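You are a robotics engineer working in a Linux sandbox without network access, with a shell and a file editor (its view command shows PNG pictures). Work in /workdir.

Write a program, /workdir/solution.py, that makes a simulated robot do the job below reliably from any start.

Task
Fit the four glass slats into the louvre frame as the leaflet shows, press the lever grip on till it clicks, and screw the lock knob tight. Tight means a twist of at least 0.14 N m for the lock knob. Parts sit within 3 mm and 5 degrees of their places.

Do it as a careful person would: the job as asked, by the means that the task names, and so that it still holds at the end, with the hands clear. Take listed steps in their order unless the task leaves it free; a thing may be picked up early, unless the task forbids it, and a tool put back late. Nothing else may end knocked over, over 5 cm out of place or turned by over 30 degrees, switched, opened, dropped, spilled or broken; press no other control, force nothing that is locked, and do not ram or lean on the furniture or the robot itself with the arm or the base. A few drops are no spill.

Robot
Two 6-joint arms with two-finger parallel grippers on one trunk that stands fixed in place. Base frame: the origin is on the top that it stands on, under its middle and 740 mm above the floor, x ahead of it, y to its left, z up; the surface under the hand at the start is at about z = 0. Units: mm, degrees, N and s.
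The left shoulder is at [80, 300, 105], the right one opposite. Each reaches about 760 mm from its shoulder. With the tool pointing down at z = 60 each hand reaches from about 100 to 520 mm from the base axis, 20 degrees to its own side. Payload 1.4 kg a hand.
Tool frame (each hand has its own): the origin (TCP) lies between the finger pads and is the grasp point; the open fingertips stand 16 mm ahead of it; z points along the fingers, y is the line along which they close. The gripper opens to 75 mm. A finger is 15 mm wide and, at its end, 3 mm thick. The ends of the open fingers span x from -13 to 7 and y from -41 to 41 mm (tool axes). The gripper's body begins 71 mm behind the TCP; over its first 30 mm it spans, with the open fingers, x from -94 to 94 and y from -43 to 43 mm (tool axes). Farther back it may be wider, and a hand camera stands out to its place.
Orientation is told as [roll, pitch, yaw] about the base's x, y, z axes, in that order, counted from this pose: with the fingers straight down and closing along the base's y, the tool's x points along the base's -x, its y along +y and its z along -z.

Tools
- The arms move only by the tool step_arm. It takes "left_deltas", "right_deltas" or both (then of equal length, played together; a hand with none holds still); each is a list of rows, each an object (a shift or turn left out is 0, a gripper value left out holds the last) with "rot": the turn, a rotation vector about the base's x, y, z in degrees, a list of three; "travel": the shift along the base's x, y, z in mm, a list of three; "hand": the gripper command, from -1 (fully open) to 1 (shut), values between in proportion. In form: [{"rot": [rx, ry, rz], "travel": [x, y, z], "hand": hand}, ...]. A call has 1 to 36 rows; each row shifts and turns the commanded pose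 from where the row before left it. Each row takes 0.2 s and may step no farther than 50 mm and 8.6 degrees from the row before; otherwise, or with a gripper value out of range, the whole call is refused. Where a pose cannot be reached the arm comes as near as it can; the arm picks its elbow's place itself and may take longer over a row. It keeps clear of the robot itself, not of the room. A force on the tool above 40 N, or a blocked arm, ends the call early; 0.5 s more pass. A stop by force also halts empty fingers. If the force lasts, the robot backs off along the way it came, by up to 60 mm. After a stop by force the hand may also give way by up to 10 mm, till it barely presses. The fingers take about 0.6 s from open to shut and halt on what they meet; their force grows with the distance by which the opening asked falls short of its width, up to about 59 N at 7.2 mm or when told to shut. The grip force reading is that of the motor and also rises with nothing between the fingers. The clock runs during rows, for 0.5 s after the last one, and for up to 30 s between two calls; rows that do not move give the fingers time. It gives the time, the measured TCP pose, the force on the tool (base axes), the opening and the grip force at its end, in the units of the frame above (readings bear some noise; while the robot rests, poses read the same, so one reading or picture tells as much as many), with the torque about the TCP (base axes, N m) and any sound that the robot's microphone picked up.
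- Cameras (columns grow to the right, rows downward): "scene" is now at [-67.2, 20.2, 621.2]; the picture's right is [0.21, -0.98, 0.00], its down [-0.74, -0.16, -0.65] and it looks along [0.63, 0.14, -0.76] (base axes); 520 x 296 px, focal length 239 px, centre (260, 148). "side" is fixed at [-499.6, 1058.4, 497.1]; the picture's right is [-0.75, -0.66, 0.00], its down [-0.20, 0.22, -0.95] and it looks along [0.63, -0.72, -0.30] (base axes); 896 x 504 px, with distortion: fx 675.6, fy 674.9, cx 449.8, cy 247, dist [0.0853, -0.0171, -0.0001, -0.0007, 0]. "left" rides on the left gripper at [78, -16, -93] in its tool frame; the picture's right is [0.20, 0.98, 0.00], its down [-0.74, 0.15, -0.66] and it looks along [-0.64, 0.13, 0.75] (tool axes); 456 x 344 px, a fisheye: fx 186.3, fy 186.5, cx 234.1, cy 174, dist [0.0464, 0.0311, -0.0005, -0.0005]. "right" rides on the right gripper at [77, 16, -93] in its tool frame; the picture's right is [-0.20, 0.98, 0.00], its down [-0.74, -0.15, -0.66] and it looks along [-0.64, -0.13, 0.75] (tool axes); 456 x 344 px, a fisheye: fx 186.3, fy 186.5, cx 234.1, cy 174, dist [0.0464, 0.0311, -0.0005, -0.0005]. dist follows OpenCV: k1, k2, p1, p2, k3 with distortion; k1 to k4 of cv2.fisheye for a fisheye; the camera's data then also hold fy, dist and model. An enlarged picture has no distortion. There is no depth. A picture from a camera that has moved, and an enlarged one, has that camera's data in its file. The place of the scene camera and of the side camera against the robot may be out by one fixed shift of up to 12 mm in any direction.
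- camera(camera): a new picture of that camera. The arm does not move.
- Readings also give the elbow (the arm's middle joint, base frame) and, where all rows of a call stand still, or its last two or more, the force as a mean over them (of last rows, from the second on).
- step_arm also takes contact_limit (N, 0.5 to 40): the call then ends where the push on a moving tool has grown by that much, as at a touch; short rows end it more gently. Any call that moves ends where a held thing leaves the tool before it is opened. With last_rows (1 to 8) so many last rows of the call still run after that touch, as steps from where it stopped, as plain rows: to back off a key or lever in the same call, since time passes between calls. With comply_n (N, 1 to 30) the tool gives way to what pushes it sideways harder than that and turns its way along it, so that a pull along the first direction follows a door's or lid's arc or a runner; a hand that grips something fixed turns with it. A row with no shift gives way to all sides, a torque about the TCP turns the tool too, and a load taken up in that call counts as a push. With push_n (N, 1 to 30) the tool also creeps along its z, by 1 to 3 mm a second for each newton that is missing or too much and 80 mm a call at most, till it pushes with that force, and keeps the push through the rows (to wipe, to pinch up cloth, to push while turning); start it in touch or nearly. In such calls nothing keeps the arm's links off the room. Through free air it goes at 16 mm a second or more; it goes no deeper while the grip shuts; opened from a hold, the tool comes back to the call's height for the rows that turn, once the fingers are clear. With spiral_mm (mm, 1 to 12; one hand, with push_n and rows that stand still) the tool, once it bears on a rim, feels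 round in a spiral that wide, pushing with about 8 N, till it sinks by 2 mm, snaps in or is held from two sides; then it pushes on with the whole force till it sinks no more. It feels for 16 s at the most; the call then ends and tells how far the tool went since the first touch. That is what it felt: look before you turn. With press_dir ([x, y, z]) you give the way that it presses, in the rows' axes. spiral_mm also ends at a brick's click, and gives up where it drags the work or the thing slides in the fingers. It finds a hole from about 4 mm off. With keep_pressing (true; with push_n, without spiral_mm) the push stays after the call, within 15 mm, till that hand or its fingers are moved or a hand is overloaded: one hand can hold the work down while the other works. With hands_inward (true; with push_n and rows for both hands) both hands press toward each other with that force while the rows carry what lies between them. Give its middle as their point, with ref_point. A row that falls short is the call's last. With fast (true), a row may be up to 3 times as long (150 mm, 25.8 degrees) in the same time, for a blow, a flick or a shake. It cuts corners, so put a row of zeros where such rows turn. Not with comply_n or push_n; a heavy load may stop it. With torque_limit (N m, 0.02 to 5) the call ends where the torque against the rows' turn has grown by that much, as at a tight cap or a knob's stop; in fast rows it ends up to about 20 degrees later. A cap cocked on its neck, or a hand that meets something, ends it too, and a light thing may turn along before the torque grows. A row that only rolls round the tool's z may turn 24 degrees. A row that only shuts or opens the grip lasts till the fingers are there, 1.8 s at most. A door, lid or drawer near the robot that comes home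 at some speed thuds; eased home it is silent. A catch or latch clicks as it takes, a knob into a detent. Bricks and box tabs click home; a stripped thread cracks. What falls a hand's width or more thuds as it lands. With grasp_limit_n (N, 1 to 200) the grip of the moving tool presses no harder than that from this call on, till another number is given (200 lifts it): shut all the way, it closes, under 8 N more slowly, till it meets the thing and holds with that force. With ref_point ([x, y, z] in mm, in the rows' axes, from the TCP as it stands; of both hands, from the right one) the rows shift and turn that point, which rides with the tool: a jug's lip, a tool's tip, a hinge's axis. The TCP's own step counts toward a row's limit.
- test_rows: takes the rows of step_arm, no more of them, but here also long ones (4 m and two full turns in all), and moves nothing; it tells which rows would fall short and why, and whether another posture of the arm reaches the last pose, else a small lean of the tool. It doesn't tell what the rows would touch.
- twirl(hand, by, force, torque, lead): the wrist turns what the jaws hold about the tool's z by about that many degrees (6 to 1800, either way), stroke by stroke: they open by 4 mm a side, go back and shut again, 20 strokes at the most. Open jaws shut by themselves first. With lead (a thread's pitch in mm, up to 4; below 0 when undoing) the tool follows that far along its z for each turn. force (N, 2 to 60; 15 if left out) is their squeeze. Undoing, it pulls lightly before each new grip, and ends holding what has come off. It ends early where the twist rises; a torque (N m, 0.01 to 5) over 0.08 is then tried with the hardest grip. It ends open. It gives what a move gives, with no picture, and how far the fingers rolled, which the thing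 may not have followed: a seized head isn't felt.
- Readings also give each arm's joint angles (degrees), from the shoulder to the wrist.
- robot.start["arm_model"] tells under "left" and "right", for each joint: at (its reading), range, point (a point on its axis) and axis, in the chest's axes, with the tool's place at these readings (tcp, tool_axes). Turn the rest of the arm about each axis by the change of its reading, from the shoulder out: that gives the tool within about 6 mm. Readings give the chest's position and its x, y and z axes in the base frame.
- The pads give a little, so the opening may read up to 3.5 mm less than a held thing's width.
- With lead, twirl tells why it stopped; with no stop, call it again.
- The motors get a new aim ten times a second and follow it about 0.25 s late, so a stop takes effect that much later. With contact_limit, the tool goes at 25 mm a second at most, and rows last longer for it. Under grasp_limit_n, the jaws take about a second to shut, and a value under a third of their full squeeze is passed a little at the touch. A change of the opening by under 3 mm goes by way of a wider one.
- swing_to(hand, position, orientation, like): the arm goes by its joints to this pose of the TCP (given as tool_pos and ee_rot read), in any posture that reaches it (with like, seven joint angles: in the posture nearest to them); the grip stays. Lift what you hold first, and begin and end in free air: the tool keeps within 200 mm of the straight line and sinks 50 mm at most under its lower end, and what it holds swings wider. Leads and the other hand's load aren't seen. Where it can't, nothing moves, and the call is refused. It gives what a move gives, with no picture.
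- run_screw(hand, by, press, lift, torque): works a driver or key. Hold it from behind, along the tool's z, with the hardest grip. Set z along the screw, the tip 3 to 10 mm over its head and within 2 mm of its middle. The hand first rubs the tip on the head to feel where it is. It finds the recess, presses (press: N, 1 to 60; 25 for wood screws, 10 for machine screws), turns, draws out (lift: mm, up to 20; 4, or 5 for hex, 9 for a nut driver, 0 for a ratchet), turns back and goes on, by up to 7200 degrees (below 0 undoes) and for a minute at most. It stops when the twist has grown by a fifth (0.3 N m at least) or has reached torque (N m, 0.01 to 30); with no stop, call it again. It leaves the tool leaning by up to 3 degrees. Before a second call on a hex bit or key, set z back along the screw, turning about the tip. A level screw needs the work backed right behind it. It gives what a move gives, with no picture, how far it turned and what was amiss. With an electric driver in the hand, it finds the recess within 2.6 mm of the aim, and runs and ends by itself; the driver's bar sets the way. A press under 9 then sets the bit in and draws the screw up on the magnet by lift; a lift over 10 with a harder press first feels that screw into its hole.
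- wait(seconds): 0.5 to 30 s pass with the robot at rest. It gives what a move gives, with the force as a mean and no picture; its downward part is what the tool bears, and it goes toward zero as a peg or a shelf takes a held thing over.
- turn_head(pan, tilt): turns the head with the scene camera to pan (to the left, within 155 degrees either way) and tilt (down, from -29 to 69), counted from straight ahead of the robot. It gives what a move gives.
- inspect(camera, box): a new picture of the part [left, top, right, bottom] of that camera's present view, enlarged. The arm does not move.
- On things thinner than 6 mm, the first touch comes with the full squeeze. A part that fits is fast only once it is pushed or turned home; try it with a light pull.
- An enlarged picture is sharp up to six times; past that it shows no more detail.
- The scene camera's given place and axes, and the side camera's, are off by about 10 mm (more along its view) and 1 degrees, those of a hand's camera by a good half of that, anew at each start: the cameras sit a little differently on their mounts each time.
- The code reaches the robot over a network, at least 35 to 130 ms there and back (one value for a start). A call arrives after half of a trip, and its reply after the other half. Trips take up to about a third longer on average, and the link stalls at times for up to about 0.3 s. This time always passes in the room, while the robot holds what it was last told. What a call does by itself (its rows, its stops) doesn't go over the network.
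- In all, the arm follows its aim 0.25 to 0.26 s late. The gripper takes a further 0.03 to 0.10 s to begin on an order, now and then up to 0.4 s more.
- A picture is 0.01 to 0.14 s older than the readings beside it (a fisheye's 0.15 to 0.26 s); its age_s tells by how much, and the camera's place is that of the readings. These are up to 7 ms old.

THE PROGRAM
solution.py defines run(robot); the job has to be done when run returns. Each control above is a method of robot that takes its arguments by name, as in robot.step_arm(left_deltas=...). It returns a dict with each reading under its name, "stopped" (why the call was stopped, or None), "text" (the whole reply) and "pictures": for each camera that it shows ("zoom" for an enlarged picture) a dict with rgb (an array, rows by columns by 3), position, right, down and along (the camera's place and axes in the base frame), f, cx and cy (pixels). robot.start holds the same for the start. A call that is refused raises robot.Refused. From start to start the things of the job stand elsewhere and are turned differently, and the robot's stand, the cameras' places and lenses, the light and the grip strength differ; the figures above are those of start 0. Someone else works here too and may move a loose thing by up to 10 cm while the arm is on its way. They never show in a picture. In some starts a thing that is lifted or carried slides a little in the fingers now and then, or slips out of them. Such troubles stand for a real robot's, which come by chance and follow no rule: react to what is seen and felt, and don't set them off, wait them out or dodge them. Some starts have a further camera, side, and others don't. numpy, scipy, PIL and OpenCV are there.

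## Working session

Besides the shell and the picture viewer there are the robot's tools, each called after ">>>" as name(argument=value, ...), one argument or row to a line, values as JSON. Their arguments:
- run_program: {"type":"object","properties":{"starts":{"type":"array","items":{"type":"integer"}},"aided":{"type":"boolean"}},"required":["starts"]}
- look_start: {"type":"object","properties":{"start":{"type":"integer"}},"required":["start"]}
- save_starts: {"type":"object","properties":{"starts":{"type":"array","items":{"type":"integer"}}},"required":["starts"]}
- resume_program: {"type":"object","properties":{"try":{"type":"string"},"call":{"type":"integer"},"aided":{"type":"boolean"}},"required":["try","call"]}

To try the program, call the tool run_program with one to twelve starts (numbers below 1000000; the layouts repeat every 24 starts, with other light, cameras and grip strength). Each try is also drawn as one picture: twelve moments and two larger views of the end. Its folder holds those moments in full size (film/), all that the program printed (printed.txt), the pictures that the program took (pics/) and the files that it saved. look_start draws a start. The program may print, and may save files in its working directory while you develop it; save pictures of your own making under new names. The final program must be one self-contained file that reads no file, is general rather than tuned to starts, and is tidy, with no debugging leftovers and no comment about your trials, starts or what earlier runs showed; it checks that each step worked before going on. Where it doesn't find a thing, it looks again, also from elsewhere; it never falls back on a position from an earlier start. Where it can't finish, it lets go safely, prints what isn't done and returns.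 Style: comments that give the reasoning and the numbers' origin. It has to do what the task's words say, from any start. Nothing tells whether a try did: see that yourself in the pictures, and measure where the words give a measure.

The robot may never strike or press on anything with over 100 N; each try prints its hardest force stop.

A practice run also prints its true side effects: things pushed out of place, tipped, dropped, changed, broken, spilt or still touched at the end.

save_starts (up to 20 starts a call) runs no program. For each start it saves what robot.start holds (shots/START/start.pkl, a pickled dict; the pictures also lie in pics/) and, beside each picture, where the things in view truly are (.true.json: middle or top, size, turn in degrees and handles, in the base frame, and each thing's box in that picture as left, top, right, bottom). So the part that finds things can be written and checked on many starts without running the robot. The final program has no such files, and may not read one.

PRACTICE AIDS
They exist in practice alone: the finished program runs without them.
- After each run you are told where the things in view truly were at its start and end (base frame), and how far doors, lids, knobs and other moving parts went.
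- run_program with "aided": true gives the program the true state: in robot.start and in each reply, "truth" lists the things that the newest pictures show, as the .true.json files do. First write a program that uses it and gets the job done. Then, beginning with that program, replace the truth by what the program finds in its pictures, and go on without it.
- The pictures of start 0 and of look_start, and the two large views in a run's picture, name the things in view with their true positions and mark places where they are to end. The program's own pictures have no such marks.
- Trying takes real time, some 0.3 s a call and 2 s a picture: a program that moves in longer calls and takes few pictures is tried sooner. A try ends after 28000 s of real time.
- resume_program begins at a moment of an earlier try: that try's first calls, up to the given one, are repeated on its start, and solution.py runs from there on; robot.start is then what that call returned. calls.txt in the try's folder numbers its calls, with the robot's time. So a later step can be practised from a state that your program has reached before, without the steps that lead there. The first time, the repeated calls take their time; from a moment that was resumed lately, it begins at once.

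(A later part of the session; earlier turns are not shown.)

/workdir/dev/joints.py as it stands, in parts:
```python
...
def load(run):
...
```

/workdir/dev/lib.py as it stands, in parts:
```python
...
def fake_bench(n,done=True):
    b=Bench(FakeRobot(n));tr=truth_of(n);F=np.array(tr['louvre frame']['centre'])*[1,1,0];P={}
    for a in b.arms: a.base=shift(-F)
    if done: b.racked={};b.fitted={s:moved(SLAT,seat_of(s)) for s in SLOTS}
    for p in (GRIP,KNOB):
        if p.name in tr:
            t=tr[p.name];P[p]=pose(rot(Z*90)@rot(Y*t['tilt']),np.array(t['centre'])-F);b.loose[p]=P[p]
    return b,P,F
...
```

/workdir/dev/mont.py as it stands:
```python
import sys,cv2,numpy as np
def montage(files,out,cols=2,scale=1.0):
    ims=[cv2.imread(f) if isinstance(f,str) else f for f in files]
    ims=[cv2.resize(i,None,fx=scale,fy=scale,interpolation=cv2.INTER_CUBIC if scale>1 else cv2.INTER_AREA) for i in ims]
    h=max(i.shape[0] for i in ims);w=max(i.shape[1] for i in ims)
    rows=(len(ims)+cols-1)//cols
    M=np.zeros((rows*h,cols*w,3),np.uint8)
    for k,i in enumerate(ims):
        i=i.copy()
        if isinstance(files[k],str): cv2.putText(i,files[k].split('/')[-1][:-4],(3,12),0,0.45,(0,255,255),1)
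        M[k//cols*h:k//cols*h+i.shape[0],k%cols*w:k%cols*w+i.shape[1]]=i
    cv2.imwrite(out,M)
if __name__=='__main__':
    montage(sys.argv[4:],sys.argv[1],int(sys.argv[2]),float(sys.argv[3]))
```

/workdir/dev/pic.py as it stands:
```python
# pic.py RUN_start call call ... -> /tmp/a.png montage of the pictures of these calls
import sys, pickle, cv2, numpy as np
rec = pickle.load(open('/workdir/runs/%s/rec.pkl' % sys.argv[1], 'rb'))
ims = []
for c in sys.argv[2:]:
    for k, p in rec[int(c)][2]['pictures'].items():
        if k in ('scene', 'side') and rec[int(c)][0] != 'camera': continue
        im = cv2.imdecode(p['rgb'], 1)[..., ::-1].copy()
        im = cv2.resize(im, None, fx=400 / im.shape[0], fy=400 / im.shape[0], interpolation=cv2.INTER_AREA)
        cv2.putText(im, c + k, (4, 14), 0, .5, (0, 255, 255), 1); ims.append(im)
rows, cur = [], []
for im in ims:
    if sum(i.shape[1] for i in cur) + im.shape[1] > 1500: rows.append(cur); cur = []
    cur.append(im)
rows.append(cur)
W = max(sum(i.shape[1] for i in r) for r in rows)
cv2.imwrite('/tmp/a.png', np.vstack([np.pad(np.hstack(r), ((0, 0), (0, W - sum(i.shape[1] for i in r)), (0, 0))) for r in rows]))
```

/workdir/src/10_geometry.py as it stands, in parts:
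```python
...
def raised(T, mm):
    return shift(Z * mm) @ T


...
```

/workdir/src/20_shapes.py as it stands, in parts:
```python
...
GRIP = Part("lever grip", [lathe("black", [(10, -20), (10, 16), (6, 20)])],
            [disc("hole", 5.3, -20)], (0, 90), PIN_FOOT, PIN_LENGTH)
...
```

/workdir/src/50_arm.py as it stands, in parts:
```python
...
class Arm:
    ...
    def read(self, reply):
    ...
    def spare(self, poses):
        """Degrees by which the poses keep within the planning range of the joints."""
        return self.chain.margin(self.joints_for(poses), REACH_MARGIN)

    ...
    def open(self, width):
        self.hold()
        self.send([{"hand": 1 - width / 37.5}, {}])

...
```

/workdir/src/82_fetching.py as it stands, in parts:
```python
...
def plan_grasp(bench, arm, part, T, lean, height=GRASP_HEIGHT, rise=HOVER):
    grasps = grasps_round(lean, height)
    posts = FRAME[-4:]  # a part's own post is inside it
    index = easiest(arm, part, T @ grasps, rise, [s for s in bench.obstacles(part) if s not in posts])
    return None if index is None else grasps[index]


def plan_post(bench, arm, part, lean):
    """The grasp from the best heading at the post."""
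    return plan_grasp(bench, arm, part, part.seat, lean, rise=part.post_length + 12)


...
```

```bash
cd /workdir && cat dev/lib.py | sed -n 1,200p; cat /tmp/t3.py; cat src/40_chain.py; sed -n 1,177p src/10_geometry.py
```

```text
import glob,json,pickle,sys,time,os
os.environ.setdefault('OMP_NUM_THREADS','1');os.environ.setdefault('OPENBLAS_NUM_THREADS','1')
for _f in sorted(glob.glob('/workdir/src/[1-8]*.py')): exec(compile(open(_f).read(),_f,'exec'))
def log(*a): print(*a)
sys.path.insert(0,'/workdir/dev')
from mont import montage
np.set_printoptions(precision=2,suppress=True,linewidth=220)
def loadpic(f):
    d=json.load(open(f[:-4]+'.json')); d['rgb']=cv2.imread(f)[...,::-1].copy(); return d
def overlay(view,items,scale=2,text=''):
    im=cv2.resize(np.ascontiguousarray(view.rgb[...,::-1]).astype(np.uint8),None,fx=scale,fy=scale,interpolation=cv2.INTER_CUBIC)
    for body,T,others in items:
        o=Outline(view,body,T,list(others),4)
        if len(o.points)<1: continue
        off,lk=o.nearest_edges(2)
        for p,ok in zip(o.pixels,(abs(off)<1.2)&(lk>.15)):
            cv2.circle(im,tuple(np.round(((p+.5)*scale-.5)*16).astype(int)),14,(255,255,0) if ok else (255,0,255),-1,cv2.LINE_AA,4)
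    cv2.putText(im,text,(3,14),0,0.5,(0,255,255),1)
    return im
def rpy(a): return Rotation.from_euler('xyz',a,degrees=True).as_matrix()@DOWN
def mkview(d):
    v=View.__new__(View);v.__dict__.update(d);return v
def bgr(v): return np.ascontiguousarray(v.rgb[...,::-1]).astype(np.uint8)
def mksolids(L): return [Solid(**d) for d in L]
class FakeRobot:
    def __init__(s,n): s.start=pickle.load(open(f'/workdir/shots/{n}/start.pkl','rb'))
def truth_of(n):
    out={}
    for f in glob.glob(f'/workdir/shots/{n}/pics/*.true.json'):
        d=json.load(open(f))
        for t in (d if isinstance(d,list) else d.get('things',[])): out[t['name']]=t
    return out
def fake_bench(n,done=True):
    b=Bench(FakeRobot(n));tr=truth_of(n);F=np.array(tr['louvre frame']['centre'])*[1,1,0];P={}
    for a in b.arms: a.base=shift(-F)
    if done: b.racked={};b.fitted={s:moved(SLAT,seat_of(s)) for s in SLOTS}
    for p in (GRIP,KNOB):
        if p.name in tr:
            t=tr[p.name];P[p]=pose(rot(Z*90)@rot(Y*t['tilt']),np.array(t['centre'])-F);b.loose[p]=P[p]
    return b,P,F
def true_of(*n): return ''
exec(open('/workdir/dev/lib.py').read())
def log(*a): L.append(a)
for n in range(24):
    b,P,F=fake_bench(n);a=b.arms[0];L=[];out=[]
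    t0=time.time()
    for p in (GRIP,KNOB):
        for k in range(5):
            try: arm,g,rest=plan_part(b,p)
            except Trouble as e: out.append(str(e));break
            out.append('%s %s l%d %s'%(p.name[-4:],arm.side[0],round(angle(-g[:3,2],Z)),'' if rest is None else '->(%d,%d) t%d'%(*rest[:2,3],round(angle(rest[:3,2],Z)))))
            if rest is None: break
            b.loose[p]=rest if angle(rest[:3,2],Z)>20 else shift([*rest[:2,3],p.half])
        del b.loose[p];b.fitted[p]=moved(p.body,p.seat)
    print(n,F[:2],out,np.array(stroke_range(b,a)),'%.1f'%(time.time()-t0))
# ---------------------------------------------------------------- arms

class Chain:
    """Kinematics of one arm in base axes, for many postures at once."""

    USED = [0, 1, 3, 4, 5, 6]  # the third of the seven readings belongs to no joint

    def __init__(self, model, chest):
        self.at, span, self.points, axes = (np.array(model[key], float)[self.USED]
                                            for key in ("at", "range", "point", "axis"))
        self.points, self.axes = self.points + chest, unit(axes)
        self.low, self.high = span.T
        self.home = pose(Rotation.from_matrix(np.transpose(model["tool_axes"])).as_matrix(),
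                         np.add(model["tcp"], chest))
        self.crosses = np.cross(np.eye(3), self.axes[:, None])
        # The elbow's range ends, for planning, where the arm is straight.
        self.low[2] = self.at[2] - angle(*np.diff(self.points[1:4], axis=0))

    def forward(self, q):
        """Tool poses, and their change (mm and degrees, base axes) for a degree of each joint."""
        turns = np.radians(q - self.at)[..., None, None]
        T = np.tile(np.eye(4), np.shape(q)[:-1] + (1, 1))
        link, points, axes = T.copy(), [], []
        for k, (point, axis, cross) in enumerate(zip(self.points, self.axes, self.crosses)):
            points.append(T[..., :3, :3] @ point + T[..., :3, 3])
            axes.append(T[..., :3, :3] @ axis)
            R = np.eye(3) + np.sin(turns[..., k, :, :]) * cross + (1 - np.cos(turns[..., k, :, :])) * (cross @ cross)
            link[..., :3, :3], link[..., :3, 3] = R, point - R @ point
            T = T @ link
        T = T @ self.home
        points, axes = np.stack(points, -2), np.stack(axes, -2)
        travel = np.radians(np.cross(axes, T[..., None, :3, 3] - points))
        return T, np.concatenate([travel, axes], -1).swapaxes(-1, -2)

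    def inverse(self, goals):
        """Elbow-up joint angles for a list of tool poses; NaN where there are none."""
        goals = np.reshape(goals, (-1, 4, 4))
        wrist = goals[:, :3] @ inv(self.home) @ np.r_[self.points[5], 1] - self.points[0]
        heading = np.degrees(np.arctan2(wrist[:, 1], wrist[:, 0]))
        twist = (np.degrees(np.arctan2(-goals[:, 0, 1], goals[:, 1, 1])) - heading + 180) % 360 - 180
        q = np.tile([0.0, 20, 90, 50, 90, 0], (len(goals), 1))
        q[:, 0], q[:, 5] = heading * self.axes[0, 2], -twist * (self.axes[5] @ self.home[:3, 2])
        scale = np.array([1, 1, 1, 3, 3, 3])  # a degree counts as 3 mm
        open_ = np.arange(len(goals))
        for _ in range(25):
            T, slopes = self.forward(q[open_])
            miss = scale * np.c_[goals[open_, :3, 3] - T[:, :3, 3],
                                 rotvec(goals[open_, :3, :3] @ T[:, :3, :3].swapaxes(1, 2))]
            far = norm(miss, axis=1) > 0.01
            open_, miss, slopes = open_[far], miss[far], scale[:, None] * slopes[far]
            if not far.any():
                break
            step = np.linalg.solve(slopes.swapaxes(1, 2) @ slopes + 1e-3 * np.eye(6),
                                   slopes.swapaxes(1, 2) @ miss[..., None])[..., 0]
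            q[open_] += step * np.minimum(1, 25 / abs(step).max(1, keepdims=True))
            q[:, 2] = np.maximum(q[:, 2], self.low[2] + 2)
        q[open_] = np.nan
        return q

    def margin(self, q, kept=0):
        """Degrees left to the nearest end of a joint's range."""
        return np.nan_to_num(np.minimum(q - self.low, self.high - q) - kept, nan=-99).min(-1)


"""Assemble the louvre vent: four glass slats, the lever grip and the lock knob.

The arms' readings are some millimetres and degrees off, so every fine move is
steered by the hand camera. Each thing is modelled as a few convex solids whose
outlines are fitted to the edges in a picture. The frame's outline tells where
the camera is, the fingers' where the tool is, and a part's how it lies or is
held. Units: mm, degrees, N.

Unless said otherwise, poses are in "frame axes": the origin lies on the table
under the middle of the louvre frame, x runs along the slats away from the lever,
y to the left of that and z up.
"""
import contextlib
import itertools

import cv2
import numpy as np
from scipy.ndimage import gaussian_filter1d
from scipy.optimize import least_squares
from scipy.spatial import ConvexHull
from scipy.spatial.transform import Rotation


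class Trouble(Exception):
    """A step did not work out; the text says what was seen or felt."""


# ---------------------------------------------------------------- geometry

X, Y, Z = np.eye(3)
DOWN = np.diag([-1.0, 1.0, -1.0])  # the tool's axes at roll = pitch = yaw = 0
norm = np.linalg.norm


def unit(v):
    return v / (norm(v, axis=-1, keepdims=True) + 1e-12)


def rot(vector):
    return Rotation.from_rotvec(np.array(vector, float), degrees=True).as_matrix()


def rotvec(R):
    return Rotation.from_matrix(R).as_rotvec(degrees=True)


def angle(a, b):
    return np.degrees(np.arccos(np.clip(unit(a) @ unit(b), -1, 1)))


def pose(R=np.eye(3), p=(0, 0, 0)):
    T = np.eye(4)
    T[:3, :3], T[:3, 3] = R, p
    return T


def shift(p):
    return pose(p=p)


def raised(T, mm):
    return shift(Z * mm) @ T


def turn(vector, about=np.zeros(3)):
    R = rot(vector)
    return pose(R, about - R @ about)


def inv(T):
    return pose(T[:3, :3].T, -T[:3, :3].T @ T[:3, 3])


def apply(T, points):
    return np.asarray(points, float) @ T[:3, :3].T + T[:3, 3]


def nudge(T, step):
    """T shifted by step[:3] and turned by step[3:], in its own axes."""
    return T @ pose(rot(step[3:]), step[:3])


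def step_between(A, B):
    D = inv(A) @ B
    return np.r_[D[:3, 3], rotvec(D[:3, :3])]


def least_turn(a, b):
    """The rotation vector that takes direction a to direction b."""
    return unit(np.cross(a, b)) * angle(a, b)


def tool_pose(p, lean=0.0, yaw=0.0):
    """The tool at p, its fingers leaning from straight down toward the heading yaw."""
    return pose(rot(Z * yaw) @ rot(-Y * lean) @ DOWN, p)


def spread(mm, degrees):
    """The covariance of the six steps of nudge(), from their standard deviations."""
    return np.diag(np.r_[np.broadcast_to(mm, 3), np.broadcast_to(degrees, 3)] ** 2.0)


class Solid:
    """A convex body: its face planes, and its edges with the two faces that meet at each."""

    def __init__(self, material, planes, edges, faces):
        self.material, self.planes, self.edges, self.faces = material, planes, edges, faces

    def moved(self, T):
        return Solid(self.material, self.planes @ inv(T), apply(T, self.edges), self.faces)

    def distance(self, points):
        """How far the points lie outside; less than the truth beside edges."""
        flat = self.planes[:, :3] @ np.reshape(points, (-1, 3)).T + self.planes[:, 3:]
        return flat.max(0).reshape(np.shape(points)[:-1])

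    def silhouette(self, eye):
        facing = self.planes @ np.r_[eye, 1] > 0
        return self.edges[facing[self.faces[:, 0]] != facing[self.faces[:, 1]]]

    def hit(self, eye, rays):
        """How far each ray goes till it enters; infinite where it misses."""
        slope = self.planes[:, :3] @ rays.T + 1e-12
        reach = -(self.planes @ np.r_[eye, 1])[:, None] / slope
        enter = np.where(slope < 0, reach, -np.inf).max(0)
        leave = np.where(slope > 0, reach, np.inf).min(0)
        return np.where((enter < leave) & (enter > 0), enter, np.inf)


def convex(material, corners):
    hull = ConvexHull(corners)
    planes, face = np.unique(hull.equations.round(6) + 0.0, axis=0, return_inverse=True)
    edges, faces = [], []
    for a, others in enumerate(hull.neighbors):
        for k, b in enumerate(others):
            if face[a] < face[b]:
                edges.append(hull.points[np.delete(hull.simplices[a], k)])
                faces.append((face[a], face[b]))
    return Solid(material, planes, np.array(edges), np.array(faces))


def block(material, xs, ys, zs):
    return convex(material, list(itertools.product(xs, ys, zs)))


def lathe(material, profile, at=(0, 0), sides=32):
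    """A round body about a vertical axis, from (radius, z) pairs."""
    ring = np.arange(sides) * 2 * np.pi / sides
    return convex(material, [(at[0] + r * np.cos(a), at[1] + r * np.sin(a), z)
                             for r, z in profile for a in ring])


def moved(solids, T):
    return [solid.moved(T) for solid in solids]


def wireframe(solids, spacing=12):
    """Points along all edges, to test for clearance."""
    points = [np.linspace(a, b, int(norm(b - a) / spacing) + 2) for solid in solids for a, b in solid.edges]
    points = np.vstack(points)
    return points[np.unique((points / 4).round(), axis=0, return_index=True)[1]]


def clearance(points, poses, solids):
    """For each pose the least distance of the points that it carries from the solids."""
    poses = np.reshape(poses, (-1, 4, 4))
    placed = points @ poses[:, :3, :3].swapaxes(1, 2) + poses[:, None, :3, 3]
    return np.min([solid.distance(placed).min(1) for solid in solids], 0)


def first_hit(solids, eye, rays):
    """For each ray the index of the solid that it meets first (-1: none), and how far off."""
    reach = np.array([solid.hit(eye, rays) for solid in solids])
    nearest = reach.min(0)
    return np.where(np.isfinite(nearest), reach.argmin(0), -1), nearest
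```

```bash
cd /workdir && cat > /tmp/t7.py <<'EOF'
exec(open('/workdir/dev/lib.py').read())
b,P,F=fake_bench(0); print(b.arms[0].chain.low,b.arms[0].chain.high, b.arms[0].chain.points)
for n in (0,4,5,6,7,8,10,11,13,22):
    b,P,F=fake_bench(n);a=b.arms[0]
    b.loose={}
    out=[]
    for lean in range(10,121,10):
        g=plan_post(b,a,GRIP,lean)
        if g is not None: out.append('%d:%d'%(lean,round(np.degrees(np.arctan2(g[1,2],g[0,2])))))
    print(n,F[:2],out)
for n in (0,7,8,16):
    b,P,F=fake_bench(n);a=b.arms[0]
    print(n,F[:2],P[GRIP][:3,3], [ (lean,round(a.spare([P[GRIP]@g,raised(P[GRIP]@g,45)]).min())) for lean in range(0,181,5) for g in [plan_grasp(b,a,GRIP,P[GRIP],lean,11)] if g is not None])
EOF
python3 /tmp/t7.py
```

```text
[-148.    -88.     13.76  -88.      2.   -118.  ] [173. 118. 175.  88. 178. 118.] [[ 60.  300.   64.1]
 [ 80.  299.8 105. ]
 [191.7 298.8 344.2]
 [444.  296.6 345.2]
 [482.8 296.3 270.8]
 [442.9 296.3 235.9]]
0 [365. 190.] ['10:-30', '20:-30', '30:-30', '40:-30', '50:-20', '60:-20', '70:10']
4 [315. 290.] ['10:0', '20:0', '30:30', '40:30', '50:20']
5 [365.  90.] ['10:-50', '20:-50', '30:-50', '40:-50', '50:-20', '60:-20', '70:-10', '80:-10']
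6 [315. 140.] ['10:-50', '20:-50', '30:-50', '40:-70', '50:-20', '60:-20', '70:-10']
7 [315. 190.] ['10:-40', '20:-20', '30:-10', '40:-10', '50:-10', '60:-10', '70:-10']
8 [315. 240.] ['10:-20', '20:-20', '30:10', '40:10', '50:10', '60:10']
10 [365. 290.] ['10:0', '20:0', '30:10', '40:20', '50:20', '60:20', '70:30']
11 [315.  90.] ['10:-50', '20:-50', '30:-50', '40:-70', '50:-70', '60:-20', '70:-20']
13 [365. 140.] ['10:-40', '20:-40', '30:-40', '40:-40', '50:-20', '60:-20', '70:0', '80:0']
22 [365. 240.] ['10:-20', '20:-20', '30:0', '40:0', '50:0', '60:0', '70:20']
0 [365. 190.] [-115.  330.   10.] [(65, 3), (70, 8), (75, 13), (80, 11), (85, 16), (90, 20), (95, 32), (100, 35), (105, 30), (110, 26)]
7 [315. 190.] [ 83. 330.  10.] [(70, 1), (75, 7), (80, 12), (85, 17), (90, 9), (95, 27), (100, 31), (105, 35), (110, 39)]
8 [315. 240.] [ -4. 330.  10.] [(75, 5), (80, 11), (85, 8), (90, 13), (95, 28), (100, 33), (105, 39), (110, 44)]
16 [365. 190.] [-54. 332.  10.] [(65, 1), (70, 7), (75, 12), (80, 8), (85, 13), (90, 17), (95, 31), (100, 35), (105, 40), (110, 36)]
```

```bash
cd /workdir && dev/lg 023_start59 . 10000 210 | awk '$1>=72 && $1<=100' | cut -c1-220; python3 dev/joints.py 023_start59 80 90
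```

```text
72 187s f60 creep [-57.94 -291.95 93.94] [0.64 1.43 0.37] [-0.08 0.21 -0.01 -0.61 -0.17 -0.34] [-0.5 0.2 -0.2]
73 190s f60 creep [-57.94 -291.95 93.94] [0.15 0.89 -0.31] [0.03 -0.07 0.18 -0.42 -0.08 -0.04] [0.5 0.9 -0.3]
74 191s f60 width 4.60 50.10
75 194s f60 creep [-57.94 -291.95 133.94] [0.08 0.46 -0.9] [0.09 -0.3 0.42 -0.45 0.1 0.25] [0.3 0.2 -2.4]
76 194s f61 look right [-0.23 0.45 -1.44 0.16 0.32 -0.07] 0.42 56 [1.27 0.89 1.43 0.19 0.23 0.21]
76 194s f63 look right [-2.37 6.27 -2.67 0.88 1.08 -1.58] 0.52 72 [1.67 0.79 3.09 0.28 0.42 0.26]
77 194s f64 look right [-0.49 0.57 -1.61 0.12 0.41 -0.11] 0.45 59 [1.26 0.86 1.45 0.2 0.24 0.21]
77 194s f66 look right [-2.45 6.26 -2.36 0.9 1.12 -1.58] 0.57 78 [1.78 0.78 3.2 0.29 0.44 0.26]
78 194s f67 slat [-1.07 0.71 -0.19 0.39 -0.06 0.11] 0.98 114 1.00 [0.65 -291.43 101.09] ERR [2.7 -0.4 2.1]
80 204s f67 TEXT step_arm right hand out of reach, approached as far as the arm can: row 3 (row 3: the arm would meet the other arm; short by 4.0 mm and 0.0 degrees)
81 205s f67 TEXT step_arm right hand out of reach, approached as far as the arm can: row 1 (row 1: the arm would meet the other arm; short by 16.0 mm and 2.0 degrees)
81 205s f67 creep [-58.44 44.81 199.59] [2.4 -13.69 18.69] [-0.88 -3.63 0.86 0.92 -1.52 -1.18] [1. -5.2 -4.7]
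82 206s f67 TEXT step_arm right hand out of reach, approached as far as the arm can: row 2 (row 2: the arm would meet the other arm; short by 20.0 mm and 2.0 degrees)
82 206s f67 creep [-58.44 44.81 199.59] [3.03 -11.61 19.9] [-0.9 -3.72 0.9 0.15 -1.42 -1.19] [0.7 1.3 -1.3]
83 207s f67 TEXT step_arm right hand out of reach, approached as far as the arm can: row 2 (row 2: the arm would meet the other arm; short by 18.0 mm and 2.0 degrees)
83 207s f67 creep [-58.44 44.81 199.59] [2.6 -11.34 16.33] [-0.83 -3.82 1.89 -0.55 -1.4 -1.2] [0.6 2.2 -0.3]
84 208s f67 TEXT step_arm right hand out of reach, approached as far as the arm can: row 2 (row 2: the arm would meet the other arm; short by 17.0 mm and 2.0 degrees)
84 208s f67 creep [-58.44 44.81 199.59] [3.24 -10.04 15.15] [-0.82 -3.75 2.24 -1.19 -1.1 -1.19] [-1.1 2.4 -0.5]
84 208s f67 TROUBLE the right hand stays 11 mm off its goal
87 221s f67 creep [-58.44 -292.69 128.09] [5.17 -14.97 21.55] [-10.11 -3.08 -4.77 2. -8.85 -7.1] [0.9 -0.5 -2.9]
88 224s f67 creep [-58.44 -292.69 128.09] [4.08 -13.27 9.81] [-8.31 -2.76 -2.38 0.87 -7.27 -6.43] [-0.7 -0.1 -1.4]
89 227s f67 creep [-58.44 -292.69 128.09] [4.58 -13.55 9.25] [-8.38 -2.86 -2.12 0.56 -7.09 -6.34] [-0.1 1.3 -1.4]
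90 230s f67 creep [-58.44 -292.69 128.09] [4.98 -12.94 9.33] [-8.56 -2.84 -2.09 0.27 -7.32 -6.42] [-0.3 0.1 -2.6]
90 230s f67 TROUBLE recovering the right hand stays 14 mm off its goal
92 235s f67 creep [-58.44 -292.69 128.09] [5.33 -13.32 16.01] [-9.66 -3.15 -3.46 0.89 -8.61 -7.03] [-0.1 -0.1 -1.9]
93 238s f67 creep [-58.44 -292.69 128.09] [4.84 -13.4 9.26] [-8.73 -2.75 -2.22 0.46 -7.54 -6.71] [0. -0.2 -3.4]
94 241s f67 creep [-58.44 -292.69 128.09] [5.42 -13.19 9.92] [-8.88 -2.89 -2.16 0.13 -7.59 -6.81] [-0.5 -1. -3.]
95 244s f67 creep [-58.44 -292.69 128.09] [5.41 -12.41 9.05] [-8.55 -2.86 -1.9 -0.13 -7.32 -6.62] [-0.3 0.2 -1.2]
95 244s f67 TROUBLE recovering the right hand stays 14 mm off its goal
98 255s f67 TEXT step_arm right hand out of reach, approached as far as the arm can: row 1 (row 1: the arm would meet the other arm; short by 14.0 mm and 1.0 degrees)
98 255s f67 creep [-58.44 44.81 199.59] [2.6 -14.21 28.73] [-1. -5.03 0.85 -0.09 -1.9 -2.29] [0.3 0. -1.8]
99 256s f67 TEXT step_arm right hand out of reach, approached as far as the arm can: row 2 (row 2: the arm would meet the other arm; short by 22.0 mm and 3.0 degrees)
99 256s f67 creep [-58.44 44.81 199.59] [2.32 -14.33 25.71] [-0.92 -5.02 1.58 -0.37 -1.71 -1.97] [-0.2 0.1 -0.9]
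100 257s f67 TEXT step_arm right hand out of reach, approached as far as the arm can: row 2 (row 2: the arm would meet the other arm; short by 18.0 mm and 2.0 degrees)
100 257s f67 creep [-58.44 44.81 199.59] [1.9 -13.67 26.41] [-0.82 -5.03 1.53 -0.51 -1.6 -2.08] [1.1 0.9 -1.5]
80 step 9 -0.6 q [ 81.84  32.22  52.58  74.97 150.29  75.9 ] q-qc [-0.96 -3.28  4.57 -0.93 -3.92 -1.43] tau/K [-1.13  0.89  1.3   7.   -1.44 -1.35]
81 step 13 -1.8 q [ 81.84  32.2   52.57  75.07 150.29  75.91] q-qc [-0.96 -2.55  1.45  1.53 -3.92 -1.41] tau/K [-0.98  1.03  1.36  6.77 -1.89 -1.3 ]
82 step 12 -1.4 q [ 81.82  32.11  52.6   74.29 150.4   75.9 ] q-qc [-1.46 -3.25  1.62  0.91 -4.65 -2.07] tau/K [-0.04  0.56  0.21 -0.79 -1.66  0.2 ]
83 step 12 -1.4 q [ 81.88  32.01  53.59  73.6  150.42  75.88] q-qc [-1.76 -3.81  2.73  0.23 -5.2  -2.56] tau/K [ 0.1   0.32 -0.07 -2.01 -1.65  0.53]
84 step 12 -1.4 q [ 81.9   32.08  53.95  72.96 150.71  75.9 ] q-qc [-2.   -4.12  3.26 -0.46 -5.32 -2.91] tau/K [ 0.67  0.37 -0.04 -1.96 -2.89  0.55]
85 step 36 0.6 q [ 55.84 -51.67 135.59  43.86 136.47  38.62] q-qc [-9.72 -2.94 -4.18  3.99 -9.46 -7.69] tau/K [ 0.15  0.16  0.08  0.1  -1.39  0.31]
86 step 8 0.6 q [ 53.34 -56.6  140.85  41.67 134.18  36.51] q-qc [-11.14  -3.03  -4.32   3.81 -11.2   -7.86] tau/K [ 0.13  0.09  0.09  0.69 -1.21  0.19]
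87 step 13 0.6 q [ 53.68 -57.5  143.4   40.49 134.05  36.22] q-qc [-10.8   -3.54  -3.66   4.15 -11.33  -8.14] tau/K [-0.12  0.46  0.91  3.24 -0.67 -0.45]
88 step 12 0.6 q [ 55.47 -57.18 145.79  39.36 135.62  36.89] q-qc [-10.31  -4.41  -3.56   4.12 -10.75  -8.5 ] tau/K [ 0.03  0.22  0.5   2.19 -0.98 -0.24]
89 step 12 0.6 q [ 55.41 -57.28 146.05  39.05 135.81  36.98] q-qc [-10.38  -4.5   -3.29   4.16 -10.57  -8.41] tau/K [ 0.18  0.27  0.39  0.79 -1.83  0.1 ]
90 step 12 0.6 q [ 55.23 -57.27 146.08  38.76 135.57  36.91] q-qc [-10.56  -4.49  -3.26   4.04 -10.8   -8.49] tau/K [ 0.03  0.39  0.82  2.93 -1.49 -0.14]
```

```bash
cd /workdir && python3 - <<'EOF'
import pickle
rec=pickle.load(open('runs/023_start59/rec.pkl','rb'))
r=rec[80][2]
print({k:v for k,v in r.items() if k not in('pictures','truth','text')})
EOF
grep -l 'short by' runs/*/log.txt; ls runs/023_start59/film
```

```text
{'stopped': None, 'time': 204.1, 'left_tool_pos': [162.4, 481.3, 208.0], 'left_ee_rot': [0.1, -21.1, 60.3], 'left_ft_force': [-0.1, 0.1, 0.1], 'left_moment': [0.01, 0.01, 0.03], 'left_width': 27.8, 'left_grip_force': 0.0, 'left_joint angles': [-60.5, -20.1, 0.0, 101.7, 77.3, 90.1, -0.1], 'left_elbow': [24.9, 237.8, 353.0], 'right_tool_pos': [246.8, 133.9, 225.0], 'right_ee_rot': [16.3, -61.0, -15.5], 'right_ft_force': [1.3, -5.5, -4.3], 'right_moment': [0.03, 0.23, 0.02], 'right_width': 4.6, 'right_grip_force': 49.8, 'right_joint angles': [81.8, 32.2, 0.0, 52.6, 75.0, 150.3, 75.9], 'right_elbow': [83.1, -141.1, 328.9], 'right hand out of reach, approached as far as the arm can': 'row 3 (row 3: the arm would meet the other arm; short by 4.0 mm and 0.0 degrees)', "right joints allow a turn about the tool's z of": [40.0, 0.0], 'chest position': [0.0, -0.1, 104.9], 'chest axes': [[1.0, 0.0, 0.0], [0.0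, 1.0, 0.0], [0.0, 0.0, 1.0]], 'head pan, tilt': [12.0, 52.0]}
runs/023_start59/log.txt
00_0s.png
01_32s.png
02_52s.png
03_83s.png
04_102s.png
05_135s.png
06_174s.png
07_216s.png
08_257s.png
09_320s.png
10_379s.png
11_468s.png
```

```bash
cd /workdir && python3 -c "
import cv2,numpy as np
a=[cv2.imread('runs/023_start59/film/'+f) for f in ('08_257s.png',)]
print(a[0].shape)
cv2.imwrite('/tmp/a.png',a[0])"
```

```text
(400, 640, 3)
```

View /tmp/a.png

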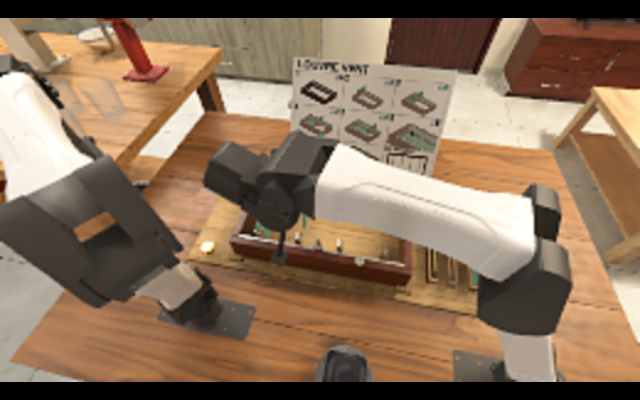

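View /workdir/start0/pics/000_side.png

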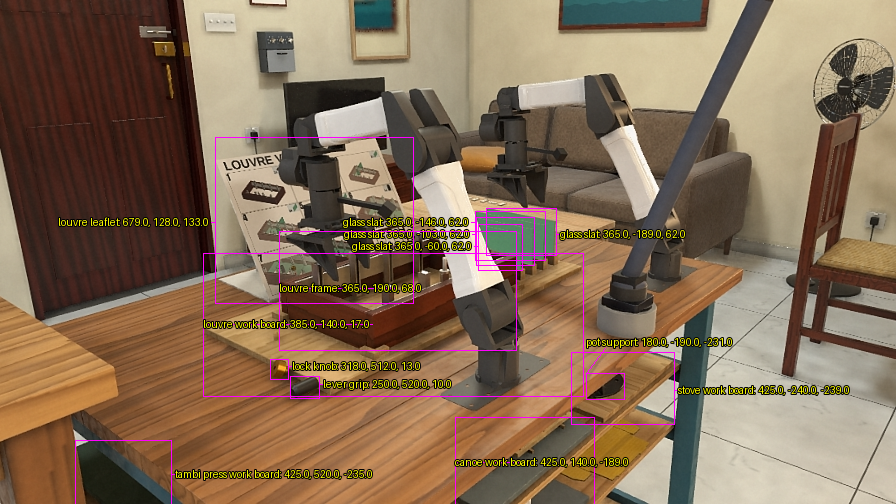

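```bash
cd /workdir && dev/lg 023_start55 'rest lever' 6; python3 dev/pic.py 023_start55 162 163; for s in 52 53 57 58 61; do echo == $s; dev/lg 023_start$s 'stroke \|bear\|TEXT\|TROUBLE\|near lock' 22 170; done
```

```text
149 392s f77 rest lever grip [83.76 329.29 10.] [0.17 -0.98 0.] -> [84.49 328.8 9.97] [0.04 -1. -0.02] 0.77 49
156 410s f86 rest lever grip [83.57 330.2 10.] [0. 1. 0.] -> [83.55 330.83 9.91] [-0.03 1. 0.] 0.78 75
156 410s f87 rest lever grip [83.98 328.57 10.] [-0. -1. 0.] -> [83.65 327.17 9.89] [0.03 -1. 0.01] 0.68 54
163 426s f89 rest lever grip [83.95 329.11 10.] [0.17 -0.98 0.] -> [83.87 326.75 9.84] [0.03 -1. 0.] 0.64 49
163 426s f90 rest lever grip [83.75 329.96 10.] [-0.17 0.98 0.] -> [83.78 328.34 9.89] [-0.03 1. 0.] 0.55 41
163 426s f91 rest lever grip [83.44 332.3 20.] [0. 0. 1.] -> [82.55 331.51 19.99] [-0. -0. 1.] 0.33 25
== 52
308 789s f144 stroke 26.96 [0.41 0.51 1.82] [1.2 -2.1 0.2] [0.17 0.12 0.11] 26.30 0.83
309 790s f144 stroke 10.59 [0.41 0.51 1.82] [0.7 -2.2 -0.7] [0.21 0.01 0.05] 26.30 0.94
310 792s f144 stroke -5.77 [0.41 0.51 1.82] [0.3 0.1 -0.7] [0.13 -0.03 0.04] 26.30 0.87
311 794s f144 stroke -22.13 [0.41 0.51 1.82] [0.4 -1.6 0.4] [0.2 -0.06 0.08] 26.30 1.35
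312 795s f144 stroke -38.50 [0.41 0.51 1.82] [-1.9 -1.3 0.1] [0.16 -0.12 0.08] 26.30 1.25
313 797s f144 stroke -54.86 [0.41 0.51 1.82] [-0.5 -1.3 0.9] [0.13 -0.16 0.06] 26.30 1.03
314 799s f144 stroke -71.22 [0.41 0.51 1.82] [0.7 -0.3 0.5] [0.01 -0.17 0.04] 26.30 1.44
315 800s f144 stroke -87.59 [0.41 0.51 1.82] [0.1 -1.9 0.3] [0. -0.17 0.07] 26.30 1.40
316 802s f144 stroke -103.95 [0.41 0.51 1.82] [0.4 -1.1 -0.5] [0.1 -0.01 0.07] 26.30 1.24
317 804s f144 stroke -120.31 [0.41 0.51 1.82] [0.4 -1.5 -0.7] [0.08 -0.06 0.1] 26.30 1.48
320 805s f146 near lock knob [-112.86 -88.55 95.52] [0.34 0.45 -0.3 0.05 0.2 -0.02] 0.95 131 [0.11 0.27 0.37 0.47 0.52 0.69] TRUE [-113. -89. 94.] tilt 0 yaw -118.0
323 817s f146 stroke 43.32 [0.34 0.45 1.02] [-0.2 -0.7 0.5] [0.07 0.02 0.24] 26.60 2.04
326 818s f148 near lock knob [-113.45 -89.47 94.75] [-0.25 -0.47 -0.27 0.19 -0.16 -0.01] 0.97 133 [0.16 0.24 0.39 0.49 0.51 0.69] TRUE [-113. -89. 94.] tilt 0 yaw -130.0
330 829s f148 bear (0, 0, 0) [-0. -0. -0.5] [-113.85 -88.98 108.59] -1.39 [-1.1 -0.6 0.] [0. 0.08 0.19]
331 832s f148 bear (0, 0, 0) [-0. -0. -0.55] [-113.74 -89.01 108.47] -2.90 [-0.1 0.3 0.5] [-0.2 0.06 0.23]
332 834s f148 bear (0, 0, 0) [-0. -0. -0.6] [-113.82 -89.14 108.57] -4.48 [0.6 1.4 -0.7] [-0.21 0.09 0.26]
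333 836s f148 bear (0, 0, 0) [-0. -0. -0.65] [-113.73 -88.92 108.54] -6.40 [0.2 -0.1 -0.7] [-0.12 0.01 0.31]
334 839s f148 bear (0, 0, 0) [-0. -0. -0.7] [-113.67 -88.9 108.55] -8.29 [-0.7 -0.4 0.1] [-0.05 -0.08 0.23]
335 841s f148 bear (0, 0, 0) [-0. -0. -0.75] [-113.64 -88.95 108.57] -9.90 [-0.5 -1. -0.3] [0.03 -0.08 0.39]
336 844s f148 bear (0, 0, 0) [-0. -0. -0.8] [-113.68 -88.94 108.56] -10.10 [0.3 0. -0.5] [-0.1 0.04 0.65]
337 846s f148 bear (0, 0, 0) (0, 0, 0) [-113.9 -89.01 108.63] -9.71 [0.6 0.9 -1.1] [-0.19 0.09 0.09]
341 850s f150 near lock knob [-113.54 -88.87 95.06] [-0.34 0.13 0.31 -0.18 0.03 0.01] 0.99 132 [0.24 0.14 0.46 0.52 0.49 0.69] TRUE [-113. -89. 94.] tilt 0 yaw -142.0
== 53
333 842s f155 stroke 16.93 [0.38 0.06 1.34] [-0.6 -1. 0.7] [0.23 0.04 0.06] 26.00 1.22
334 844s f155 stroke 0.57 [0.38 0.06 1.34] [-1. -2.2 0.3] [0.24 0.02 0.08] 26.00 1.00
335 845s f155 stroke -15.80 [0.38 0.06 1.34] [-0.5 -1.6 0.3] [0.17 0.02 0.1] 26.00 1.34
336 847s f155 stroke -32.16 [0.38 0.06 1.34] [-0.7 -2.3 1.3] [0.19 -0.04 0.07] 26.00 1.16
337 848s f155 stroke -48.52 [0.38 0.06 1.34] [-2.2 -0.5 -0.3] [0.14 -0.03 0.04] 26.00 1.10
338 850s f155 stroke -64.89 [0.38 0.06 1.34] [0.6 -2.3 1.3] [0. -0.09 0.03] 26.00 0.88
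339 852s f155 stroke -81.25 [0.38 0.06 1.34] [-0.5 -3.6 3.5] [-0.06 -0.12 0.07] 26.00 1.00
340 853s f155 stroke -97.61 [0.38 0.06 1.34] [0.4 -3.6 1.8] [-0.11 -0.13 0.05] 26.00 0.97
341 855s f155 stroke -113.98 [0.38 0.06 1.34] [0.5 -4.3 2.3] [0.09 0.01 0.04] 26.00 0.66
342 856s f155 stroke -130.34 [0.38 0.06 1.34] [-0.4 -3.1 3.] [0. 0. 0.07] 26.00 0.92
343 858s f155 stroke -146.70 [0.38 0.06 1.34] [-0.7 -3.1 1.7] [0.05 -0.09 0.14] 26.00 1.54
346 859s f157 near lock knob [-112.78 -88.97 95.52] [0.42 0.03 0.18 -0. 0.08 0.01] 0.98 135 [0.22 0.23 0.37 0.49 0.49 0.69] TRUE [-112. -89. 94.] tilt 0 yaw 0.0
349 871s f157 stroke 16.93 [0.42 0.03 1.02] [-1. -0.4 -0.9] [0.11 0.02 0.26] 26.40 2.10
352 872s f159 near lock knob [-113.71 -89.21 95.18] [-0.51 -0.21 0.16 0.08 0.1 0.] 1.00 138 [0.26 0.17 0.37 0.49 0.45 0.69] TRUE [-112. -89. 94.] tilt 0 yaw -11.0
357 886s f159 bear (0, 0, 0) [-0. -0. -0.5] [-113.75 -88.29 106.64] 0.60 [-0.1 -0.2 -0.4] [-0.12 -0.07 0.26]
358 889s f159 bear (0, 0, 0) [-0. -0. -0.55] [-113.89 -88.52 106.56] -0.71 [-0.3 0.2 0.2] [0.03 0.01 0.26]
359 891s f159 bear (0, 0, 0) [-0. -0. -0.6] [-113.52 -88.18 106.56] -2.42 [-0.8 -0.1 0.7] [0.17 -0.05 0.27]
360 894s f159 bear (0, 0, 0) [-0. -0. -0.65] [-113.46 -88.47 106.59] -4.22 [-0.8 -1.1 0.8] [-0.02 -0.03 0.24]
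361 896s f159 bear (0, 0, 0) [-0. -0. -0.7] [-113.99 -88.81 106.38] -4.99 [0.7 -0.7 2.5] [0.08 0. 0.48]
362 898s f159 bear (0, 0, 0) [-0. -0. -0.75] [-114.16 -88.54 106.3] -5.29 [-0.5 0.3 1.] [-0.02 -0.13 0.59]
363 901s f159 bear (0, 0, 0) (0, 0, 0) [-113.34 -88.26 106.54] -5.00 [1.4 -1.4 1.1] [0.09 0.01 0.09]
367 904s f161 near lock knob [-113.56 -88.89 95.71] [-0.36 0.11 0.53 -0.06 0.12 -0.] 0.99 133 [0.2 0.25 0.45 0.49 0.51 0.69] TRUE [-112. -89. 94.] tilt 0 yaw -18.0
== 57
313 818s f148 stroke -123.93 [0.46 0.34 2.22] [0.1 -1.2 1.] [-0.06 -0.22 0.08] 26.20 1.54
314 820s f148 stroke -140.29 [0.46 0.34 2.22] [-0.8 -2. 0.4] [-0.05 -0.06 0.05] 26.20 1.61
318 832s f148 stroke 23.35 [0.46 0.34 1.72] [-1. -1.7 -0.3] [0.26 0.11 0.12] 26.20 1.12
319 834s f148 stroke 6.98 [0.46 0.34 1.72] [-1.1 -1.7 0.3] [0.31 0. 0.06] 26.20 1.35
320 836s f148 stroke -9.38 [0.46 0.34 1.72] [0. -1.8 -0.5] [0.23 -0.02 0.1] 26.20 1.43
321 837s f148 stroke -25.74 [0.46 0.34 1.72] [-0.9 -1.4 -0.7] [0.22 -0.09 0.05] 26.20 1.21
322 839s f148 stroke -42.11 [0.46 0.34 1.72] [-0.8 -1. 0.1] [0.18 -0.16 0.1] 26.20 1.37
323 840s f148 stroke -58.47 [0.46 0.34 1.72] [-1. -0.7 0.2] [0.05 -0.17 0.06] 26.20 1.72
324 842s f148 stroke -74.84 [0.46 0.34 1.72] [-1.1 -1. -0.2] [0.09 -0.24 0.06] 26.20 1.44
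325 844s f148 stroke -91.20 [0.46 0.34 1.72] [-0.8 -2.3 1.] [0. -0.23 0.04] 26.20 1.18
326 845s f148 stroke -107.56 [0.46 0.34 1.72] [-0.1 -0.9 0.] [-0.07 -0.22 0.05] 26.20 1.57
327 847s f148 stroke -123.93 [0.46 0.34 1.72] [0.5 -2.8 1.4] [0.12 0.04 0.12] 26.20 1.76
328 848s f148 stroke -140.29 [0.46 0.34 1.72] [-0.6 -1.8 1.6] [0.01 -0.04 0.33] 26.20 2.51
331 850s f150 near lock knob [-112.62 -88.53 95.77] [0.58 0.47 0.05 0.02 0.15 0.02] 0.94 131 [0.21 0.24 0.35 0.47 0.49 0.69] TRUE [-113. -89. 94.] tilt 0 yaw 154.0
336 864s f150 bear (0, 0, 0) [-0. -0. -0.5] [-113.84 -89.1 109.29] -2.21 [-1. -0.8 -0.1] [0. 0.03 0.29]
337 867s f150 bear (0, 0, 0) [-0. -0. -0.55] [-114.1 -89.47 109.3] -3.20 [-0.5 0.5 -0.2] [-0.11 0.05 0.28]
338 869s f150 bear (0, 0, 0) [-0. -0. -0.6] [-113.74 -89.36 109.25] -4.81 [0.2 -0.2 0.] [-0.01 -0.01 0.3]
339 871s f150 bear (0, 0, 0) [-0. -0. -0.65] [-114.05 -89.25 109.31] -6.29 [-0.6 -0.6 -0.2] [0.02 -0.09 0.26]
340 874s f150 bear (0, 0, 0) [-0. -0. -0.7] [-114.03 -89.55 109.25] -7.11 [-0.4 -0.3 0.6] [0.07 0.03 0.41]
341 876s f150 bear (0, 0, 0) [-0. -0. -0.75] [-113.87 -89.67 109.22] -8.30 [-0.5 -0.3 -0.2] [0.17 -0.06 0.45]
342 879s f150 bear (0, 0, 0) (0, 0, 0) [-113.62 -89.33 109.22] -8.11 [0.4 0.7 -0.3] [-0.06 0.14 0.01]
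346 882s f152 near lock knob [-113.64 -88.57 95.6] [-0.44 0.43 -0.17 -0.17 0.03 -0.01] 0.99 134 [0.2 0.23 0.45 0.51 0.51 0.69] TRUE [-113. -89. 94.] tilt 0 yaw 149.0
== 58
312 791s f127 stroke 9.31 [0.22 -0.12 0.82] [0. -1.5 -0.4] [0.16 0.02 0.07] 26.60 0.97
313 792s f127 stroke -7.05 [0.22 -0.12 0.82] [0.6 -0.8 0.7] [0.15 -0.03 0.06] 26.20 1.12
314 794s f127 stroke -23.42 [0.22 -0.12 0.82] [-1.4 -1. 0.2] [0.13 -0.05 0.07] 26.20 1.30
315 796s f127 stroke -39.78 [0.22 -0.12 0.82] [-0.9 -0.3 -0.2] [0.08 -0.12 0.06] 26.20 1.16
316 797s f127 stroke -56.14 [0.22 -0.12 0.82] [0.8 -1.3 0.6] [0.1 -0.1 0.07] 26.20 1.33
317 799s f127 stroke -72.51 [0.22 -0.12 0.82] [0.5 -1.8 1.8] [0.04 -0.17 0.08] 26.20 1.24
318 801s f127 stroke -88.87 [0.22 -0.12 0.82] [0.2 -1.5 1.6] [0.04 -0.11 0.04] 26.20 1.08
319 803s f127 stroke -105.23 [0.22 -0.12 0.82] [0. -1.2 0.9] [0.02 -0.15 0.05] 26.20 1.31
320 805s f127 stroke -121.60 [0.22 -0.12 0.82] [1.2 -0.8 0.1] [-0.08 -0.13 0.24] 26.20 2.55
323 806s f129 near lock knob [-112.74 -88.88 95.21] [0.46 0.12 0.4 0.06 -0.13 -0.01] 0.99 136 [0.14 0.27 0.37 0.47 0.5 0.69] TRUE [-113. -89. 94.] tilt 0 yaw 134.0
328 821s f129 bear (0, 0, 0) [-0. -0. -0.5] [-113.69 -89.86 108.75] -4.52 [-0.7 0.3 0.1] [-0.09 0.02 0.23]
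329 823s f129 bear (0, 0, 0) [-0. -0. -0.55] [-113.43 -89.7 108.76] -5.79 [-1. -0.2 -0.3] [0.08 -0.12 0.19]
330 826s f129 bear (0, 0, 0) [-0. -0. -0.6] [-113.32 -89.5 108.72] -7.19 [-0.1 -1.2 -0.6] [0.12 -0.09 0.23]
331 828s f129 bear (0, 0, 0) [-0. -0. -0.65] [-113.49 -89.54 108.75] -8.82 [-1.5 -1.3 -1.5] [0.16 -0.18 0.19]
332 831s f129 bear (0, 0, 0) [-0. -0. -0.7] [-113.75 -89.76 108.72] -10.31 [-2. -0.6 -0.3] [0.25 -0.22 0.28]
333 833s f129 bear (0, 0, 0) [-0. -0. -0.75] [-113.65 -89.76 108.7] -12.08 [-1.2 -2. 0.] [0.22 -0.17 0.26]
334 836s f129 bear (0, 0, 0) [-0. -0. -0.8] [-113.7 -90.23 108.66] -14.20 [-0.2 -1.2 -0.1] [0.17 -0.11 0.24]
335 838s f129 bear (0, 0, 0) [-0. -0. -0.85] [-113.72 -90.23 108.66] -15.99 [-1.4 -1.2 1.2] [0.23 -0.12 0.38]
336 840s f129 bear (0, 0, 0) [-0. -0. -0.9] [-113.6 -90.37 108.61] -16.89 [-0.8 -2.7 -0.9] [0.42 -0.18 0.52]
337 843s f129 bear (0, 0, 0) [-0. -0. -0.95] [-113.43 -90.42 108.62] -18.40 [-1.3 -0.8 0.] [0.24 -0.04 0.47]
338 845s f129 bear (0, 0, 0) (0, 0, 0) [-113.42 -90.47 108.59] -18.31 [0.1 -0.6 0.] [0.01 0.01 -0.03]
342 849s f131 near lock knob [-113.29 -88.88 95.06] [-0.09 0.12 -0.16 -0.09 -0.01 0.01] 0.98 130 [0.2 0.19 0.46 0.52 0.52 0.69] TRUE [-113. -89. 94.] tilt 0 yaw 121.0
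== 61
353 862s f144 stroke -28.74 [-0.29 0.49 0.36] [1.3 -1. 0.8] [0.08 0.03 0.13] 25.90 1.56
354 864s f144 stroke -45.10 [-0.29 0.49 0.36] [1.6 -2.4 2.4] [-0.25 -0.12 0.05] 19.10 1.79
355 866s f144 TEXT step_arm stopped in row 5 (left hand): the held thing left the tool; the commanded pose is now the measured one
356 866s f144 TROUBLE the left arm stopped in row 5 (left hand): the held thing left the tool; the commanded pose is now the measured one
357 869s f144 bear (0, 0, 0) (0, 0, 0) [-102.11 -103. 110.22] -0.00 [-0.4 1. -1.7] [-0.42 -0.21 -0.11]
364 879s f146 near lock knob [-113.61 -88.48 95.3] [-0.41 0.52 -1.7 -0.34 0.05 -0.01] 0.99 132 [0.19 0.24 0.46 0.51 0.51 0.69] TRUE [-113. -89. 94.] tilt 0 yaw -69.0
367 888s f146 bear (0, 0, 0) (0, 0, 0) [-113.43 -88.61 109.47] -6.60 [0.1 0.1 0.5] [-0.08 -0.01 -0.05]
371 890s f148 near lock knob [-113.53 -88.53 94.93] [-0.33 0.47 -2.07 -0.13 0.01 -0.] 0.97 134 [0.19 0.24 0.38 0.48 0.48 0.69] TRUE [-113. -89. 94.] tilt 0 yaw -69.0
374 900s f148 stroke 20.35 [-0.33 0.47 0.43] [0. -0.8 -0.3] [0.08 0.06 0.15] 27.40 1.91
375 901s f148 stroke 3.99 [-0.33 0.47 0.43] [-0.1 -1.2 -1.6] [0.09 0.01 0.03] 26.60 1.37
376 903s f148 stroke -12.37 [-0.33 0.47 0.43] [-0.2 -1.5 -0.4] [0.1 -0.04 0.16] 27.40 1.96
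377 904s f148 stroke -28.74 [-0.33 0.47 0.43] [0.6 -1.6 -0.1] [0.05 0.02 0.08] 27.00 1.15
378 906s f148 stroke -45.10 [-0.33 0.47 0.43] [0. -1.6 0.7] [0.04 -0.03 0.22] 27.00 1.87
381 907s f150 near lock knob [-113.66 -88.6 95.16] [-0.46 0.4 0.73 -0.15 -0.04 -0.] 0.99 137 [0.24 0.19 0.36 0.49 0.46 0.69] TRUE [-113. -89. 94.] tilt 0 yaw -70.0
388 925s f150 bear (0, 0, 0) [-0. -0. -0.5] [-113.65 -87.43 107.68] -1.69 [0.2 -1.2 -0.3] [0.05 -0.05 0.23]
389 928s f150 bear (0, 0, 0) [-0. -0. -0.55] [-113.99 -87.95 107.61] -2.71 [-0.3 0.2 0.6] [-0.13 0.1 0.21]
390 930s f150 bear (0, 0, 0) [-0. -0. -0.6] [-113.96 -87.98 107.59] -4.19 [1.4 0.4 0.1] [-0.16 0.15 0.26]
391 932s f150 bear (0, 0, 0) [-0. -0. -0.65] [-113.83 -87.88 107.59] -6.01 [0.9 -0.3 0.4] [-0.09 0.01 0.19]
392 935s f150 bear (0, 0, 0) [-0. -0. -0.7] [-113.67 -87.97 107.59] -7.39 [-0.2 0.4 -0.3] [-0.07 -0.02 0.41]
393 937s f150 bear (0, 0, 0) [-0. -0. -0.75] [-113.76 -88.13 107.62] -8.48 [0.7 1. 0.5] [-0.08 0.04 0.45]
394 940s f150 bear (0, 0, 0) (0, 0, 0) [-113.13 -87.39 107.67] -8.29 [0.8 -0.8 -0.3] [-0.1 0.1 0.04]
398 943s f152 near lock knob [-113.47 -88.52 95.18] [-0.27 0.48 0.02 -0.21 0.07 -0.02] 0.98 131 [0.18 0.25 0.47 0.51 0.52 0.69] TRUE [-113. -89. 94.] tilt 0 yaw -76.0
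```

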